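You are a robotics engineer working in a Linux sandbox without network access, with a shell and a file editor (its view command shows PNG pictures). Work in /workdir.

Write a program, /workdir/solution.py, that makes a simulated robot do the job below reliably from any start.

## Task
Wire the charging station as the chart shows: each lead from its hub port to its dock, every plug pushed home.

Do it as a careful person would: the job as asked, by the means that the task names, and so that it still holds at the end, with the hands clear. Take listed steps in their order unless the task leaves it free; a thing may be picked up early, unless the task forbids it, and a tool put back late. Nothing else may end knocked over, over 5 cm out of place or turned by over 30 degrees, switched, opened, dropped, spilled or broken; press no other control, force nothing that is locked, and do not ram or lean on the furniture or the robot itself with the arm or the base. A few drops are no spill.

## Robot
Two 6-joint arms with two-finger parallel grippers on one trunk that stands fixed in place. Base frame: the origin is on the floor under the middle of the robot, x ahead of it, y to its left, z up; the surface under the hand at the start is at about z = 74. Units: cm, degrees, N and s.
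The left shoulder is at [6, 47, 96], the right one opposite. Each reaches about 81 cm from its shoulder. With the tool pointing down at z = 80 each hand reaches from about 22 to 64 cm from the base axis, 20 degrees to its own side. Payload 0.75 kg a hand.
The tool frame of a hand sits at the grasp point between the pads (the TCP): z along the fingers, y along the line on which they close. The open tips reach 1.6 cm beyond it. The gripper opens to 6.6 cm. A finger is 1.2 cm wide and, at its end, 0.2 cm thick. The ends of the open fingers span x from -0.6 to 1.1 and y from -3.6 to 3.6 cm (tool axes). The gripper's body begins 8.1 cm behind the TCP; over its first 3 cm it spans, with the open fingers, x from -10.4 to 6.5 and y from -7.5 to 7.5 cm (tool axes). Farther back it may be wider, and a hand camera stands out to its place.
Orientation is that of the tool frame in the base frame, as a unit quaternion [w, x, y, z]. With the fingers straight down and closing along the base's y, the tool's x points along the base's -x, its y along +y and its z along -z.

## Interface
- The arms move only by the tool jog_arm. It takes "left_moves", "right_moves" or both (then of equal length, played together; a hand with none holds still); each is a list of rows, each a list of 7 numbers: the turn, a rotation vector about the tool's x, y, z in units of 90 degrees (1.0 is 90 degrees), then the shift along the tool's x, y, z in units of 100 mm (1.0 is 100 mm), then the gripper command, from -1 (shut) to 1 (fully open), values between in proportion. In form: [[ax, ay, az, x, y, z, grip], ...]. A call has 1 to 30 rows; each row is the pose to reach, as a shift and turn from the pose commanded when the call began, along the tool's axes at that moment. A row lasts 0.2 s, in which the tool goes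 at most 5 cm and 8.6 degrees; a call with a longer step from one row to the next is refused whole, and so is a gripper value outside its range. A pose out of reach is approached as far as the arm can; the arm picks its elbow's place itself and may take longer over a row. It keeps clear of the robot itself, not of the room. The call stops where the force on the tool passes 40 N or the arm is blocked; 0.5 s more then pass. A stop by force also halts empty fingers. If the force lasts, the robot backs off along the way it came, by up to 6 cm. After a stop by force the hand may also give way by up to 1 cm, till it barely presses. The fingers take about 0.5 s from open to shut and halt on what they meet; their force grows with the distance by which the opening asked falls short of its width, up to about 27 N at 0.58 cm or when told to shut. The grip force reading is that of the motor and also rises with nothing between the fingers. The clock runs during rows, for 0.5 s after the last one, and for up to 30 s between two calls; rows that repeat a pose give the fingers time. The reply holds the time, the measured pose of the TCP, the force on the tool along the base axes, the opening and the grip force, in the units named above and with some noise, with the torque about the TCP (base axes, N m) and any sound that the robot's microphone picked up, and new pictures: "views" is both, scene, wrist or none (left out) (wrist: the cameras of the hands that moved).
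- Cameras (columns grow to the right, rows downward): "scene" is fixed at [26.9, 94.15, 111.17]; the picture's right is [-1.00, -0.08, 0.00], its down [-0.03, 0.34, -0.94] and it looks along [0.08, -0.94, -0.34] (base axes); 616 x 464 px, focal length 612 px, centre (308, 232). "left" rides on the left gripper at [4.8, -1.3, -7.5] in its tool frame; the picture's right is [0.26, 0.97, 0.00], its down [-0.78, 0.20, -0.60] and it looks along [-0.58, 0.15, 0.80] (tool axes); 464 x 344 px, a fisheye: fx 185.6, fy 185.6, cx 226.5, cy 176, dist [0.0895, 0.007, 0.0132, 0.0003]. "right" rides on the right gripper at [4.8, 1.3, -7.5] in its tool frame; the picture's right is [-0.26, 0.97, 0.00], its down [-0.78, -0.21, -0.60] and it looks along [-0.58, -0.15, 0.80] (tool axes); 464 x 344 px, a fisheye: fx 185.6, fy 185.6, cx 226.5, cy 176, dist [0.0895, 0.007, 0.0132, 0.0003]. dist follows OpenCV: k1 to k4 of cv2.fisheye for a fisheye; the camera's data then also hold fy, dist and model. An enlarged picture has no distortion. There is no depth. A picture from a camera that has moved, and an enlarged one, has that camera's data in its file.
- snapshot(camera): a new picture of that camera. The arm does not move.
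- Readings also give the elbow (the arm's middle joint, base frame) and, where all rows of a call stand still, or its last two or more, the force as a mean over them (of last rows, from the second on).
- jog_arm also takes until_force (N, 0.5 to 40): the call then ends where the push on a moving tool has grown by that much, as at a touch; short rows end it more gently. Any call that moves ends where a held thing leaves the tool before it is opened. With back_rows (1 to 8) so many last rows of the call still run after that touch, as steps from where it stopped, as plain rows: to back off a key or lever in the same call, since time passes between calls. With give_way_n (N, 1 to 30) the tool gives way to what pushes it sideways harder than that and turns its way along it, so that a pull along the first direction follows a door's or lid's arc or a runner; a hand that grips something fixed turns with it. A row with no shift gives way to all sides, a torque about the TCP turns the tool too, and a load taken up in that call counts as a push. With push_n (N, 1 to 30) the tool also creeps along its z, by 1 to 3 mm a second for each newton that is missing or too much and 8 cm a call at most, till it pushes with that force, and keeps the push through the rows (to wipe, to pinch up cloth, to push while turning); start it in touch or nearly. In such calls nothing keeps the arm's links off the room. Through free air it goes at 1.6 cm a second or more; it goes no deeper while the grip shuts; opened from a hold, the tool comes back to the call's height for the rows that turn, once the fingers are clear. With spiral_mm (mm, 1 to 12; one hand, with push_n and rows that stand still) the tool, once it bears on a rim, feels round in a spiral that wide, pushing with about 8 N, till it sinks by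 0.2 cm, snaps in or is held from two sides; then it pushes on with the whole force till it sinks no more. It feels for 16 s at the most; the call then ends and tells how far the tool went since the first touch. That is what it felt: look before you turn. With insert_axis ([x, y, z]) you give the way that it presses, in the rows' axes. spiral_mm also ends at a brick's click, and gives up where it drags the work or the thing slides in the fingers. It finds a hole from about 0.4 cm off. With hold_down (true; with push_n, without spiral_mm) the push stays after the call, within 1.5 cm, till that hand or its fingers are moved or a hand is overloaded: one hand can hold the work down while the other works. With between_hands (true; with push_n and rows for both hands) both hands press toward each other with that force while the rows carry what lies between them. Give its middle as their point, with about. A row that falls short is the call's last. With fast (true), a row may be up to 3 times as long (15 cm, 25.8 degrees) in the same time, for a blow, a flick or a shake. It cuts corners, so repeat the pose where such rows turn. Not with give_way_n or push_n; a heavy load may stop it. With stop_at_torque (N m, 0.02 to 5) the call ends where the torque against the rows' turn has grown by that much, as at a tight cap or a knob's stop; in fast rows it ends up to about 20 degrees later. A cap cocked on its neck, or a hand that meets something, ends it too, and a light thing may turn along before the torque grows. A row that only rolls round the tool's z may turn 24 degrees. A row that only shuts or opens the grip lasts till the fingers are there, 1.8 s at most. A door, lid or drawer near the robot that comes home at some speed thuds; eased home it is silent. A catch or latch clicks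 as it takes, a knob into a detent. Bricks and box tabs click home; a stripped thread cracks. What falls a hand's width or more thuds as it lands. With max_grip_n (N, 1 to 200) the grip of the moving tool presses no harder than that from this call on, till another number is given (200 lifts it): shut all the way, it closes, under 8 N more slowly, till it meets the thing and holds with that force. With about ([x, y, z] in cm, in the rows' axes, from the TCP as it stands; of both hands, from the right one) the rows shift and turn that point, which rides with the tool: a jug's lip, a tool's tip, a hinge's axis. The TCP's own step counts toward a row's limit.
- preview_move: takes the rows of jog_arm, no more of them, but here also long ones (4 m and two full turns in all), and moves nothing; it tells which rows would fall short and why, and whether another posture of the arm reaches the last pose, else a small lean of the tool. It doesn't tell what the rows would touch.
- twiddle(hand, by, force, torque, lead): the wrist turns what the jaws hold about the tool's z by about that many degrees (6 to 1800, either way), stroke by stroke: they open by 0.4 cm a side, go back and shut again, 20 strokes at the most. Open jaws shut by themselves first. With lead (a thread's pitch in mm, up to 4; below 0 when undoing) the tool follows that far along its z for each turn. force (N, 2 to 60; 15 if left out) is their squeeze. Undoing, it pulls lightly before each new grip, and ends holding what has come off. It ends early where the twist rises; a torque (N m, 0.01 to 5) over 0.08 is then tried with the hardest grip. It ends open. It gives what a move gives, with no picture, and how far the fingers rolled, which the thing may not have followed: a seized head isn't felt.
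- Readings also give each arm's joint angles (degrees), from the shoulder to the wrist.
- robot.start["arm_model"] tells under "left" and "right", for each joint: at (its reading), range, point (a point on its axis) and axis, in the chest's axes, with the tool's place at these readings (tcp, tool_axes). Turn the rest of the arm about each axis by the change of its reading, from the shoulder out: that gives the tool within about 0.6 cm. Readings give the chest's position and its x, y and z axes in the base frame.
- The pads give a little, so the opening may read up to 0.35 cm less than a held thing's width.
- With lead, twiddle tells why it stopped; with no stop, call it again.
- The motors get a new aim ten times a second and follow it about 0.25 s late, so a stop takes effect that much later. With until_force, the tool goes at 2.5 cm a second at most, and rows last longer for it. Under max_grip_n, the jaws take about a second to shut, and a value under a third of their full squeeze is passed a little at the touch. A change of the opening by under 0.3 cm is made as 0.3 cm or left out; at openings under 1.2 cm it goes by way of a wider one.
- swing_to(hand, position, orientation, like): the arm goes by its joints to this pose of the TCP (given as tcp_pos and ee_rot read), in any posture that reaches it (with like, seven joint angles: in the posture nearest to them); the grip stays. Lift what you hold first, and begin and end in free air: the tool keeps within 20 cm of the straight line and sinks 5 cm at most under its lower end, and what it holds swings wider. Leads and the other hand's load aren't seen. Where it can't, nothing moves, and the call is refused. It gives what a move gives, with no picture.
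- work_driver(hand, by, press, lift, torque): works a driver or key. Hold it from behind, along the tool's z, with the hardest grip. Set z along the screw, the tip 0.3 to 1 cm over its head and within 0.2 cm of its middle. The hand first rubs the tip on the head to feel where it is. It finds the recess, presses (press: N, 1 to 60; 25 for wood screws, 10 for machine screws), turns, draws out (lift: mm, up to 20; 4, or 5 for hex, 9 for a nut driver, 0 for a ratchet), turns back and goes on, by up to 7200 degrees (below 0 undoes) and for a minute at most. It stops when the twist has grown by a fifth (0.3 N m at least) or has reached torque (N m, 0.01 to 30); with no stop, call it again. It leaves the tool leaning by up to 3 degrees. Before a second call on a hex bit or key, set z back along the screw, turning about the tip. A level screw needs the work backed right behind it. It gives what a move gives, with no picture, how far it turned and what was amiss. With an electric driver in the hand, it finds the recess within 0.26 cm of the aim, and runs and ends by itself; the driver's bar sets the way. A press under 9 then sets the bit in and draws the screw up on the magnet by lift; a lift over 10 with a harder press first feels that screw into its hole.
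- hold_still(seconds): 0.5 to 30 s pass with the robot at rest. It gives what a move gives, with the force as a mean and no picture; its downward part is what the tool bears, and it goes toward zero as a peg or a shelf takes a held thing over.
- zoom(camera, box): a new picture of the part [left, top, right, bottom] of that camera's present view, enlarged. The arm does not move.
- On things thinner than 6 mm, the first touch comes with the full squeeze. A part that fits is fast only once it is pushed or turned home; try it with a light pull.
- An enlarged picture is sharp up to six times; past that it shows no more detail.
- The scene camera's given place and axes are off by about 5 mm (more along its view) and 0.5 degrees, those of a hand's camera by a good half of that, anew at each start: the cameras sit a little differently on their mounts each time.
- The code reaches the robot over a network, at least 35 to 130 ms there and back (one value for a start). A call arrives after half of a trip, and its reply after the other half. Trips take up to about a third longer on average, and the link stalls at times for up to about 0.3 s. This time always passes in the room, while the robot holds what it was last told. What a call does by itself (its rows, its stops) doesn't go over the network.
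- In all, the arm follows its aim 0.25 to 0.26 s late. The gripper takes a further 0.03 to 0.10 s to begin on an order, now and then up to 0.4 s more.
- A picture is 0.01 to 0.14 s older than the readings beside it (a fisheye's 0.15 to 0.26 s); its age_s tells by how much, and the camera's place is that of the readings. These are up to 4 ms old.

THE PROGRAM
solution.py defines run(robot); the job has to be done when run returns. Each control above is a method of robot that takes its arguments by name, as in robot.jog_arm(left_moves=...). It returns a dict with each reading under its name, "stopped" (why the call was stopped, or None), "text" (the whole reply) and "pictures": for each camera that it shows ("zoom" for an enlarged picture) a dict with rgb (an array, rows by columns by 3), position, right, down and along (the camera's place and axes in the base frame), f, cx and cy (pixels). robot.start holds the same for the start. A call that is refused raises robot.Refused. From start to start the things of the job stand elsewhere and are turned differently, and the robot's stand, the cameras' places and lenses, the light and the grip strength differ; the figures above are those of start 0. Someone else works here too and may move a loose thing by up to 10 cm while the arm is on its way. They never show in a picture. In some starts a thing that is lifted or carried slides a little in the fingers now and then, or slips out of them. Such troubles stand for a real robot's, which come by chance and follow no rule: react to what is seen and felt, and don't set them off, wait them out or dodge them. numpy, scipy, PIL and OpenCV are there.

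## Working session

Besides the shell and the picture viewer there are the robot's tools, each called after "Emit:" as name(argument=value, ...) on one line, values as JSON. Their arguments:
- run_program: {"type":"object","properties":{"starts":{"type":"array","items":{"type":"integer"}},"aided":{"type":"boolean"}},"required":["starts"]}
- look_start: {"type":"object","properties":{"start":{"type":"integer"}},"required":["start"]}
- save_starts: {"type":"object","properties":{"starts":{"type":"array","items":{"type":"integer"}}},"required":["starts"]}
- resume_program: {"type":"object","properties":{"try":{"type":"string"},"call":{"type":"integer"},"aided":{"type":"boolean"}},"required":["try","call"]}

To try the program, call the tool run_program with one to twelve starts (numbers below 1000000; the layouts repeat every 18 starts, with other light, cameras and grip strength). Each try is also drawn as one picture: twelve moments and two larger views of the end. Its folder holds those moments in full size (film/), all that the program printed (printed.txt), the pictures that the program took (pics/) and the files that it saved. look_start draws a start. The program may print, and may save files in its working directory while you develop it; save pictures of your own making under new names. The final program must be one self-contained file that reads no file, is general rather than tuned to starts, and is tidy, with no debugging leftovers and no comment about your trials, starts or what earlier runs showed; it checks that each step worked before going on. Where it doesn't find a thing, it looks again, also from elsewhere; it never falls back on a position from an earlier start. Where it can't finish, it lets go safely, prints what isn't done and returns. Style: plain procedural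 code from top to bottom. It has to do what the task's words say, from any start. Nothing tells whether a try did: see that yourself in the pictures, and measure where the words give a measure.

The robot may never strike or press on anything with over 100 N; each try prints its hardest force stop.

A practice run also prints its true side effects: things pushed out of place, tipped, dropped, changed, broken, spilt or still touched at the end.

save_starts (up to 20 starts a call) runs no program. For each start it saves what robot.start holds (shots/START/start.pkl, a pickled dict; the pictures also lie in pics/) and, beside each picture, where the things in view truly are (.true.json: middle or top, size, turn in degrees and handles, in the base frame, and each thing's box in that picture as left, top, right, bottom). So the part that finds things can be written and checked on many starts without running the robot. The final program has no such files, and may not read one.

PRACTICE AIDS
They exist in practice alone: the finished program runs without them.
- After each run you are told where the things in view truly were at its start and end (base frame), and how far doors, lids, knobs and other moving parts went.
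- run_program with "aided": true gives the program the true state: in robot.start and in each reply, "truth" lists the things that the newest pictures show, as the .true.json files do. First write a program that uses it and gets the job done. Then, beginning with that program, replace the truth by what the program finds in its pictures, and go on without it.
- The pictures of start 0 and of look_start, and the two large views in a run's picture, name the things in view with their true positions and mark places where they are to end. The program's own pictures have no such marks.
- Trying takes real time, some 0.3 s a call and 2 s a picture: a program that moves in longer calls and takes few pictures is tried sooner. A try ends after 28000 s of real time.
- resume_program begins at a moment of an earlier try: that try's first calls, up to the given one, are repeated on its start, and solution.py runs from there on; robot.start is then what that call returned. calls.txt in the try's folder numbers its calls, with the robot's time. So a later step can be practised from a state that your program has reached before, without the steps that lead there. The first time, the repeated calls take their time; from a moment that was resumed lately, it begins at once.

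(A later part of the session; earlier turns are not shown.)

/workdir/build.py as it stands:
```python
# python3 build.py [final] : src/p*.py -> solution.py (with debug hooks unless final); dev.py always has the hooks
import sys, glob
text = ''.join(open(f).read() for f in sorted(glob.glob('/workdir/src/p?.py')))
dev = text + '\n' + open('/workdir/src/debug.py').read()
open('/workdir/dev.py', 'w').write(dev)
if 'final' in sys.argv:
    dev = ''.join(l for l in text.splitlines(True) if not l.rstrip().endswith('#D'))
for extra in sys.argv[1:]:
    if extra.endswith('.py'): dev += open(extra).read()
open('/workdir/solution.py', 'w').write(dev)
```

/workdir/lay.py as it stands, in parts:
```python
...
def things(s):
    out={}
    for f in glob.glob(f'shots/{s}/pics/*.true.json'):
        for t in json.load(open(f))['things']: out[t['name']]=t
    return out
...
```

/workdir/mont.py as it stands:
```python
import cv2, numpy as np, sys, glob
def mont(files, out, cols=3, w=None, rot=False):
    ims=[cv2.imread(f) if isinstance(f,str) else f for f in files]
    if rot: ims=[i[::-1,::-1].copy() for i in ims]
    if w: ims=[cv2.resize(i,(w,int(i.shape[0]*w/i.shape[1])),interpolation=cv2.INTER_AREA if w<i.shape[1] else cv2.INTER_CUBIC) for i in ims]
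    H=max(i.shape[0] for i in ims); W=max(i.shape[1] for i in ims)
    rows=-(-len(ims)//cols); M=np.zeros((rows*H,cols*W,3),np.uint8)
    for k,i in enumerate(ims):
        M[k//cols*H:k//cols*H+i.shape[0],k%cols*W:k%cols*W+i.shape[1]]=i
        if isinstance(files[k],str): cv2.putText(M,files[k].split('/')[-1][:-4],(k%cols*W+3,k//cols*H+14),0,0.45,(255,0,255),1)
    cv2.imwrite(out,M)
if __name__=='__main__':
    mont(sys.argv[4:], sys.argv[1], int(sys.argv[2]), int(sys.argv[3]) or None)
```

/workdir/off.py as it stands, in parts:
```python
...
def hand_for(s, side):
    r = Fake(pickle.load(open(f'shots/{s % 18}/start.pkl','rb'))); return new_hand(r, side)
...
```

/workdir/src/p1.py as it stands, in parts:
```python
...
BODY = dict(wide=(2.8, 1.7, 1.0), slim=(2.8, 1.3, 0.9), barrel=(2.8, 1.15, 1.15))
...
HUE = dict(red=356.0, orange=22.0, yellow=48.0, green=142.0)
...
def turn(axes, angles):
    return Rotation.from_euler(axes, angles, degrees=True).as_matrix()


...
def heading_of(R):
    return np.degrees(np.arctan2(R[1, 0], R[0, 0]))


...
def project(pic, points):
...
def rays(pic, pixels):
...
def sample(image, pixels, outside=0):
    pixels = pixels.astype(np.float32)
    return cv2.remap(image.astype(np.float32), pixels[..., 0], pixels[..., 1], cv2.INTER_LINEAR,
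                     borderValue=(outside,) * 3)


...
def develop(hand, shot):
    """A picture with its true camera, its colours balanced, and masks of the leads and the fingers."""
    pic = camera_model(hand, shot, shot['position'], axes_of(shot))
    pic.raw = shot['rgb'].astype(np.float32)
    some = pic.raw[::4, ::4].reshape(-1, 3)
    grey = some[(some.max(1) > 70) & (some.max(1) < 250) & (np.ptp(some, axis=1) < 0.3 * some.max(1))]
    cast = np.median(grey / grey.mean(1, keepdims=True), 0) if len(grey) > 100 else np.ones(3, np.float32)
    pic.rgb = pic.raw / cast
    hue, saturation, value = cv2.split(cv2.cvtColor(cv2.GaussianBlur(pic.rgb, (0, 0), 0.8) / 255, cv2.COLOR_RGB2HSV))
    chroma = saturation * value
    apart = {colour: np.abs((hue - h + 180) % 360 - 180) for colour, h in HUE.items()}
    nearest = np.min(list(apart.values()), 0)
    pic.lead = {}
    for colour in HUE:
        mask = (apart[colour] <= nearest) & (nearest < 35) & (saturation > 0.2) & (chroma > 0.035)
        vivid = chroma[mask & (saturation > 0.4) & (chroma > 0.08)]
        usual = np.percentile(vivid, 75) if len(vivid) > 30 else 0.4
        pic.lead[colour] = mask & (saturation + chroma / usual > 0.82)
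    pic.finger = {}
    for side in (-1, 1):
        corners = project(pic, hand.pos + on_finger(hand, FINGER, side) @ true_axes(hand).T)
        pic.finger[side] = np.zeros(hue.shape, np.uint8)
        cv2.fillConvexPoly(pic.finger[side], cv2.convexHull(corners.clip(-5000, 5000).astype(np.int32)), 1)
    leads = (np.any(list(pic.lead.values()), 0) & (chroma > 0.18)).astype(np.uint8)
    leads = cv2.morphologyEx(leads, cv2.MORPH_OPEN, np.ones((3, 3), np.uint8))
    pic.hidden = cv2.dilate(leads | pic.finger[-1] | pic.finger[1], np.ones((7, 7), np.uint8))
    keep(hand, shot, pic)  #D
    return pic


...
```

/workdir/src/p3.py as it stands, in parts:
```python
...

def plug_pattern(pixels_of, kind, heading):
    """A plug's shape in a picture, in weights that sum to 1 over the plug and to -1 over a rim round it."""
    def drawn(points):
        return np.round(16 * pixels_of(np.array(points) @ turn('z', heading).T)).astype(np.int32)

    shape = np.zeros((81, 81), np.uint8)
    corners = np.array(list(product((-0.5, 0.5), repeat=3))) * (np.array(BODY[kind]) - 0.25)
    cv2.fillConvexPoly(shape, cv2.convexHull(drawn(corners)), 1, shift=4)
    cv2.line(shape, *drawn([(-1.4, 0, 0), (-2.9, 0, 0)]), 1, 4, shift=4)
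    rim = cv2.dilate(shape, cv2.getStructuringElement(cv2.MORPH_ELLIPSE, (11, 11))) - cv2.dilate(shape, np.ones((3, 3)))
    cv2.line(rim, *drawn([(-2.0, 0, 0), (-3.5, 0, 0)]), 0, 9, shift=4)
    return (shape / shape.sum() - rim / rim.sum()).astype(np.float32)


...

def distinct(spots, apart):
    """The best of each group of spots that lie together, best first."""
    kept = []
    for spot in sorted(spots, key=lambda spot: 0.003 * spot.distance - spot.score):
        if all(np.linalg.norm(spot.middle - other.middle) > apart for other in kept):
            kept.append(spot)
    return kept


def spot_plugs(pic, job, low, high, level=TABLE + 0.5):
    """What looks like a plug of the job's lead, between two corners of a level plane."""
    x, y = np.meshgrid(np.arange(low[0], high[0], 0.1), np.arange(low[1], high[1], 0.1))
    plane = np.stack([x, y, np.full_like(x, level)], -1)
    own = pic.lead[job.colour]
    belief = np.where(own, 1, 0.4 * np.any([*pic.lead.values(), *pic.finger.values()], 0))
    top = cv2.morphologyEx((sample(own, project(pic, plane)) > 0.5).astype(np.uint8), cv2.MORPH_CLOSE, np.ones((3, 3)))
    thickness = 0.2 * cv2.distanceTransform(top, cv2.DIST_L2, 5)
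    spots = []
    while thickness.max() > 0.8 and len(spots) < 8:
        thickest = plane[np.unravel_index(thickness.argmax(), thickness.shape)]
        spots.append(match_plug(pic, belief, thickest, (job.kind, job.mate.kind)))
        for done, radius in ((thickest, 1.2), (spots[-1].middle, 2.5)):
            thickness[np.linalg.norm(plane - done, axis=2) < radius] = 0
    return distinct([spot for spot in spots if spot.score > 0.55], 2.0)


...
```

```bash
cd /workdir && python3 - <<'E'
def sub(f,a,b,n=1):
    s=open(f).read(); assert s.count(a)>=1,(f,a); open(f,'w').write(s.replace(a,b) if n==0 else s.replace(a,b,n))
s=open('src/p3.py').read()
a=s.index('def plug_pattern'); b=s.index('def distinct')
s=s[:a]+'''def plug_pattern(pic, middle, zoom, kind, heading):
    """A plug's shape as the camera sees it, in weights that sum to 1 over the plug and to -1 over a rim round it."""
    def drawn(points):
        pixels = project(pic, middle + np.array(points) @ turn('z', heading).T) - project(pic, middle)
        return np.round(16 * (40 + zoom * pixels)).astype(np.int32)

    shape = np.zeros((81, 81), np.uint8)
    corners = np.array(list(product((-0.5, 0.5), repeat=3))) * (np.array(BODY[kind]) - 0.27 + 0.07 * zoom)
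    cv2.fillConvexPoly(shape, cv2.convexHull(drawn(corners)), 1, shift=4)
    cv2.line(shape, *drawn([(-1.4, 0, 0), (-2.9, 0, 0)]), 1, 4, shift=4)
    rim = cv2.dilate(shape, cv2.getStructuringElement(cv2.MORPH_ELLIPSE, (11, 11))) - cv2.dilate(shape, np.ones((3, 3)))
    cv2.line(rim, *drawn([(-2.0, 0, 0), (-3.5, 0, 0)]), 0, 9, shift=4)
    return (shape / shape.sum() - rim / rim.sum()).astype(np.float32)


def match_plug(pic, belief, middle, kinds):
    """The plug that best explains a patch of colour: its rough pose, and how well each kind matches there."""
    centre, zoom = project(pic, middle), 10 * np.linalg.norm(middle - pic.at) / pic.f
    patch = sample(belief, centre + np.stack(np.meshgrid(np.arange(-55, 56), np.arange(-55, 56)), -1) / zoom, 0.4)
    headings = np.arange(-180, 180, 6)
    scores = np.array([[cv2.matchTemplate(patch, plug_pattern(pic, middle, zoom, kind, heading), cv2.TM_CCORR)
                        for heading in headings] for kind in kinds])
    _, k, row, column = np.unravel_index(scores.argmax(), scores.shape)
    ray, R = rays(pic, centre + np.array([column - 15, row - 15]) / zoom), turn('z', headings[k])
    middle = pic.at + ray * (middle[2] - pic.at[2]) / ray[2]
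    return SimpleNamespace(p=middle + 1.4 * R[:, 0], R=R, middle=middle, match=dict(zip(kinds, scores.max((1, 2, 3)))),
                           score=scores.max(), distance=np.linalg.norm(middle - pic.at))


'''+s[b:]
open('src/p3.py','w').write(s)
E
python3 build.py; cat > u10.py <<'E'
from off import *
from lay import things
KIND=dict(red='barrel',yellow='barrel',green='slim',orange='slim')
def J(c): return SimpleNamespace(colour=c,kind='wide',mate=SimpleNamespace(kind=KIND[c]))
rows=[];false=[]
for s in range(18):
    T=things(s)
    for side in ('left','right'):
        hand=hand_for(s,side); pic=develop(hand,hand.robot.start['pictures'][side])
        for c in HUE:
            for sp in spot_plugs(pic,J(c),(18,hand.pos[1]-35),(57,hand.pos[1]+35)):
                d={k:np.linalg.norm(np.array(T[f'{c} {k} plug']['centre'])[:2]-sp.middle[:2]) for k in sp.match}
                k=min(d,key=d.get); dh=abs((heading_of(sp.R)-T[f'{c} {k} plug']['yaw']-90+180)%360-180)
                m=sp.match['wide']-sp.match[KIND[c]]
                if d[k]<6 and dh<25: rows.append((k=='wide',sp.distance,m,sp.score,d[k],s))
                else: false.append((s,side,c,sp.middle[:2].round().tolist(),round(float(sp.score),2),round(d[k],1),round(dh)))
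rows=np.array(rows)
for lo,hi in ((0,36),(36,42),(42,70)):
    for w in (1,0):
        r=rows[(rows[:,0]==w)&(rows[:,1]>=lo)&(rows[:,1]<hi)]
        print(lo,w,len(r),'margin',np.percentile(r[:,2],[0,10,50,90,100]).round(2),'score',np.percentile(r[:,3],[0,10,50]).round(2),'err',np.percentile(r[:,4],[50,100]).round(1))
print(false)
E
python3 u10.py
```

```text
0 1 16 margin [-0.08 -0.05  0.05  0.19  0.24] score [0.83 0.84 0.9 ] err [1.1 2.3]
0 0 14 margin [-0.17 -0.15 -0.14 -0.06 -0.01] score [0.69 0.71 0.87] err [1.6 3.3]
36 1 43 margin [-0.11 -0.08  0.06  0.2   0.27] score [0.58 0.78 0.86] err [1.9 3.9]
36 0 20 margin [-0.15 -0.14 -0.12 -0.09 -0.07] score [0.61 0.67 0.78] err [1.5 3.1]
42 1 44 margin [-0.13 -0.08  0.04  0.18  0.22] score [0.66 0.77 0.83] err [1.7 4.6]
42 0 40 margin [-0.14 -0.13 -0.11 -0.08 -0.01] score [0.56 0.62 0.81] err [1.9 5.6]
[(0, 'right', 'red', [40.0, 25.0], 0.71, 6.2, 2), (1, 'left', 'red', [39.0, 44.0], 0.69, 1.6, 174), (2, 'left', 'red', [41.0, 40.0], 0.59, 1.5, 169), (2, 'left', 'green', [44.0, 7.0], 0.7, 1.2, 176), (2, 'left', 'green', [46.0, 22.0], 0.62, 1.5, 173), (7, 'left', 'green', [46.0, 13.0], 0.71, 1.3, 177), (8, 'right', 'green', [42.0, 22.0], 0.58, 3.4, 151), (9, 'left', 'red', [42.0, 40.0], 0.68, 3.6, 168), (11, 'left', 'red', [37.0, 40.0], 0.56, 2.9, 176), (11, 'left', 'green', [34.0, 19.0], 0.56, 2.1, 173), (11, 'right', 'yellow', [39.0, -9.0], 0.62, 6.3, 1), (11, 'right', 'yellow', [25.0, -13.0], 0.6, 20.2, 79), (12, 'left', 'red', [39.0, 40.0], 0.7, 1.1, 179), (13, 'right', 'yellow', [45.0, -36.0], 0.61, 4.1, 170), (14, 'left', 'red', [39.0, 37.0], 0.6, 2.1, 172), (14, 'right', 'green', [45.0, 4.0], 0.68, 1.5, 179), (16, 'right', 'green', [44.0, 9.0], 0.72, 0.8, 176), (16, 'right', 'green', [43.0, 23.0], 0.58, 1.1, 170), (17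, 'left', 'red', [33.0, 37.0], 0.69, 4.1, 172), (17, 'left', 'green', [37.0, 19.0], 0.66, 2.1, 171)]
```

```bash
cd /workdir && cat > u11.py <<'E'
from off import *
from lay import things
ims=[]
for s,side,c,xy in [(1,'left','red',(39,44)),(2,'left','green',(44,7)),(7,'left','green',(46,13)),(9,'left','red',(42,40)),(12,'left','red',(39,40)),(13,'right','yellow',(45,-36)),(16,'right','green',(44,9)),(17,'left','red',(33,37))]:
    hand=hand_for(s,side); pic=develop(hand,hand.robot.start['pictures'][side])
    u,v=project(pic,np.r_[xy,74.5]); g=np.stack(np.meshgrid(np.arange(-30,30,.15),np.arange(-30,30,.15)),-1)+[u,v]
    ims+=[sample(pic.rgb,g)[...,::-1].clip(0,255).astype(np.uint8), cv2.cvtColor((sample(pic.lead[c],g)*255).astype(np.uint8),cv2.COLOR_GRAY2BGR)]
mont(ims,'v/a.png',8,200)
E
python3 u11.py
```

```text
(no output)
```

View /workdir/v/a.png

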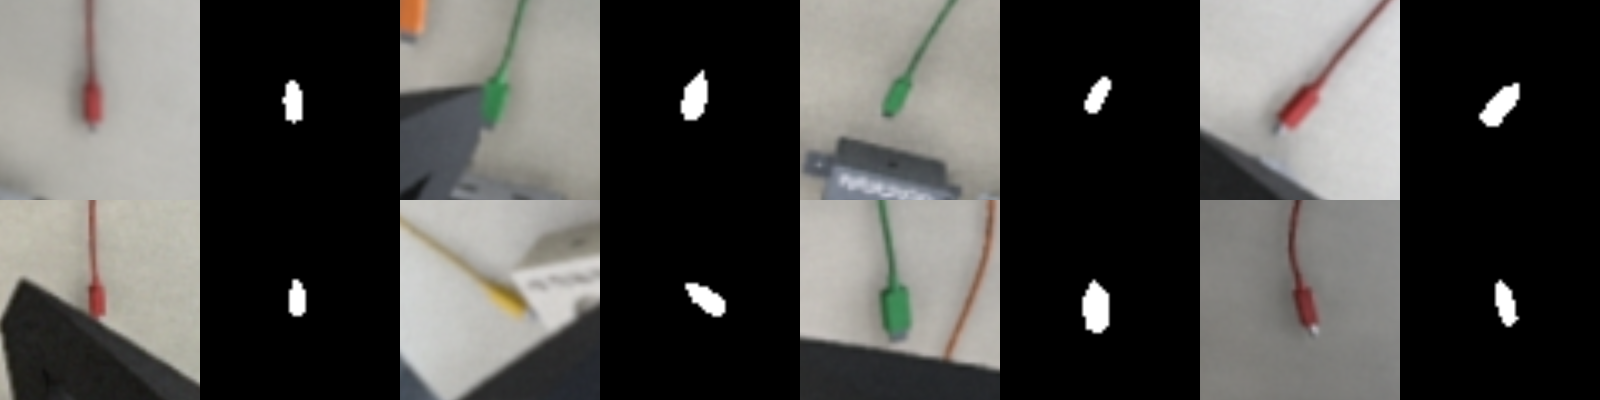

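```bash
cd /workdir && python3 - <<'E'
def sub(f,a,b,n=1):
    s=open(f).read(); assert s.count(a)>=1,(f,a); open(f,'w').write(s.replace(a,b) if n==0 else s.replace(a,b,n))
sub('src/p1.py',"""    pic.lead = {}
    for colour in HUE:
        mask = (apart[colour] <= nearest) & (nearest < 35) & (saturation > 0.2) & (chroma > 0.035)
""","""    pic.lead, pic.strength = {}, {}
    for colour in HUE:
        mask = (apart[colour] <= nearest) & (nearest < 35) & (chroma > 0.035)
""")
sub('src/p1.py',"""        pic.lead[colour] = mask & (saturation + chroma / usual > 0.82)
""","""        pic.strength[colour] = mask * (saturation + chroma / usual)
        pic.lead[colour] = (pic.strength[colour] > 0.82) & (saturation > 0.2)
""")
sub('src/p3.py','''def match_plug(pic, belief, middle, kinds):
    """The plug that best explains a patch of colour: its rough pose, and how well each kind matches there."""
    centre, zoom = project(pic, middle), 10 * np.linalg.norm(middle - pic.at) / pic.f
    patch = sample(belief, centre + np.stack(np.meshgrid(np.arange(-55, 56), np.arange(-55, 56)), -1) / zoom, 0.4)
''','''def match_plug(pic, colour, middle, kinds):
    """The plug that best explains a patch of colour: its rough pose, and how well each kind matches there."""
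    centre, zoom = project(pic, middle), 10 * np.linalg.norm(middle - pic.at) / pic.f
    grid = centre + np.stack(np.meshgrid(np.arange(-55, 56), np.arange(-55, 56)), -1) / zoom
    patch = sample(pic.strength[colour], grid)
    unknown = sample(np.any([*pic.lead.values(), *pic.finger.values()], 0) & ~pic.lead[colour], grid, 1)
    patch = np.maximum(np.clip(1.5 * patch / patch[50:61, 50:61].max() - 0.25, 0, 1), 0.4 * unknown)
''')
sub('src/p3.py','''    own = pic.lead[job.colour]
    belief = np.where(own, 1, 0.4 * np.any([*pic.lead.values(), *pic.finger.values()], 0))
    top = cv2.morphologyEx((sample(own, project(pic, plane)) > 0.5).astype(np.uint8), cv2.MORPH_CLOSE, np.ones((3, 3)))
    thickness = 0.2 * cv2.distanceTransform(top, cv2.DIST_L2, 5)
''','''    top = (sample(pic.lead[job.colour], project(pic, plane)) > 0.5).astype(np.uint8)
    thickness = 0.2 * cv2.distanceTransform(cv2.morphologyEx(top, cv2.MORPH_CLOSE, np.ones((3, 3))), cv2.DIST_L2, 5)
''')
sub('src/p3.py',"match_plug(pic, belief, thickest","match_plug(pic, job.colour, thickest")
sub('src/p3.py',"- 0.27 + 0.07 * zoom)","- 0.3)")
E
python3 build.py; python3 u10.py
```

```text
0 1 16 margin [0.08 0.11 0.17 0.23 0.26] score [0.74 0.78 0.81] err [1.1 2.3]
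0 0 14 margin [-0.09 -0.09 -0.05  0.01  0.05] score [0.67 0.72 0.76] err [1.6 3.3]
36 1 42 margin [0.03 0.07 0.15 0.2  0.24] score [0.61 0.69 0.75] err [1.9 3.9]
36 0 23 margin [-0.09 -0.07 -0.04  0.01  0.02] score [0.61 0.68 0.74] err [1.8 3.4]
42 1 47 margin [-0.01  0.05  0.11  0.18  0.21] score [0.58 0.64 0.71] err [1.6 4.6]
42 0 50 margin [-0.11 -0.08 -0.02  0.06  0.08] score [0.57 0.66 0.71] err [1.7 5.5]
[(0, 'right', 'red', [40.0, 25.0], 0.73, 6.2, 2), (11, 'right', 'yellow', [30.0, -24.0], 0.59, 14.6, 169), (11, 'right', 'yellow', [35.0, -24.0], 0.59, 10.1, 7), (12, 'left', 'red', [39.0, 40.0], 0.71, 1.0, 179)]
```

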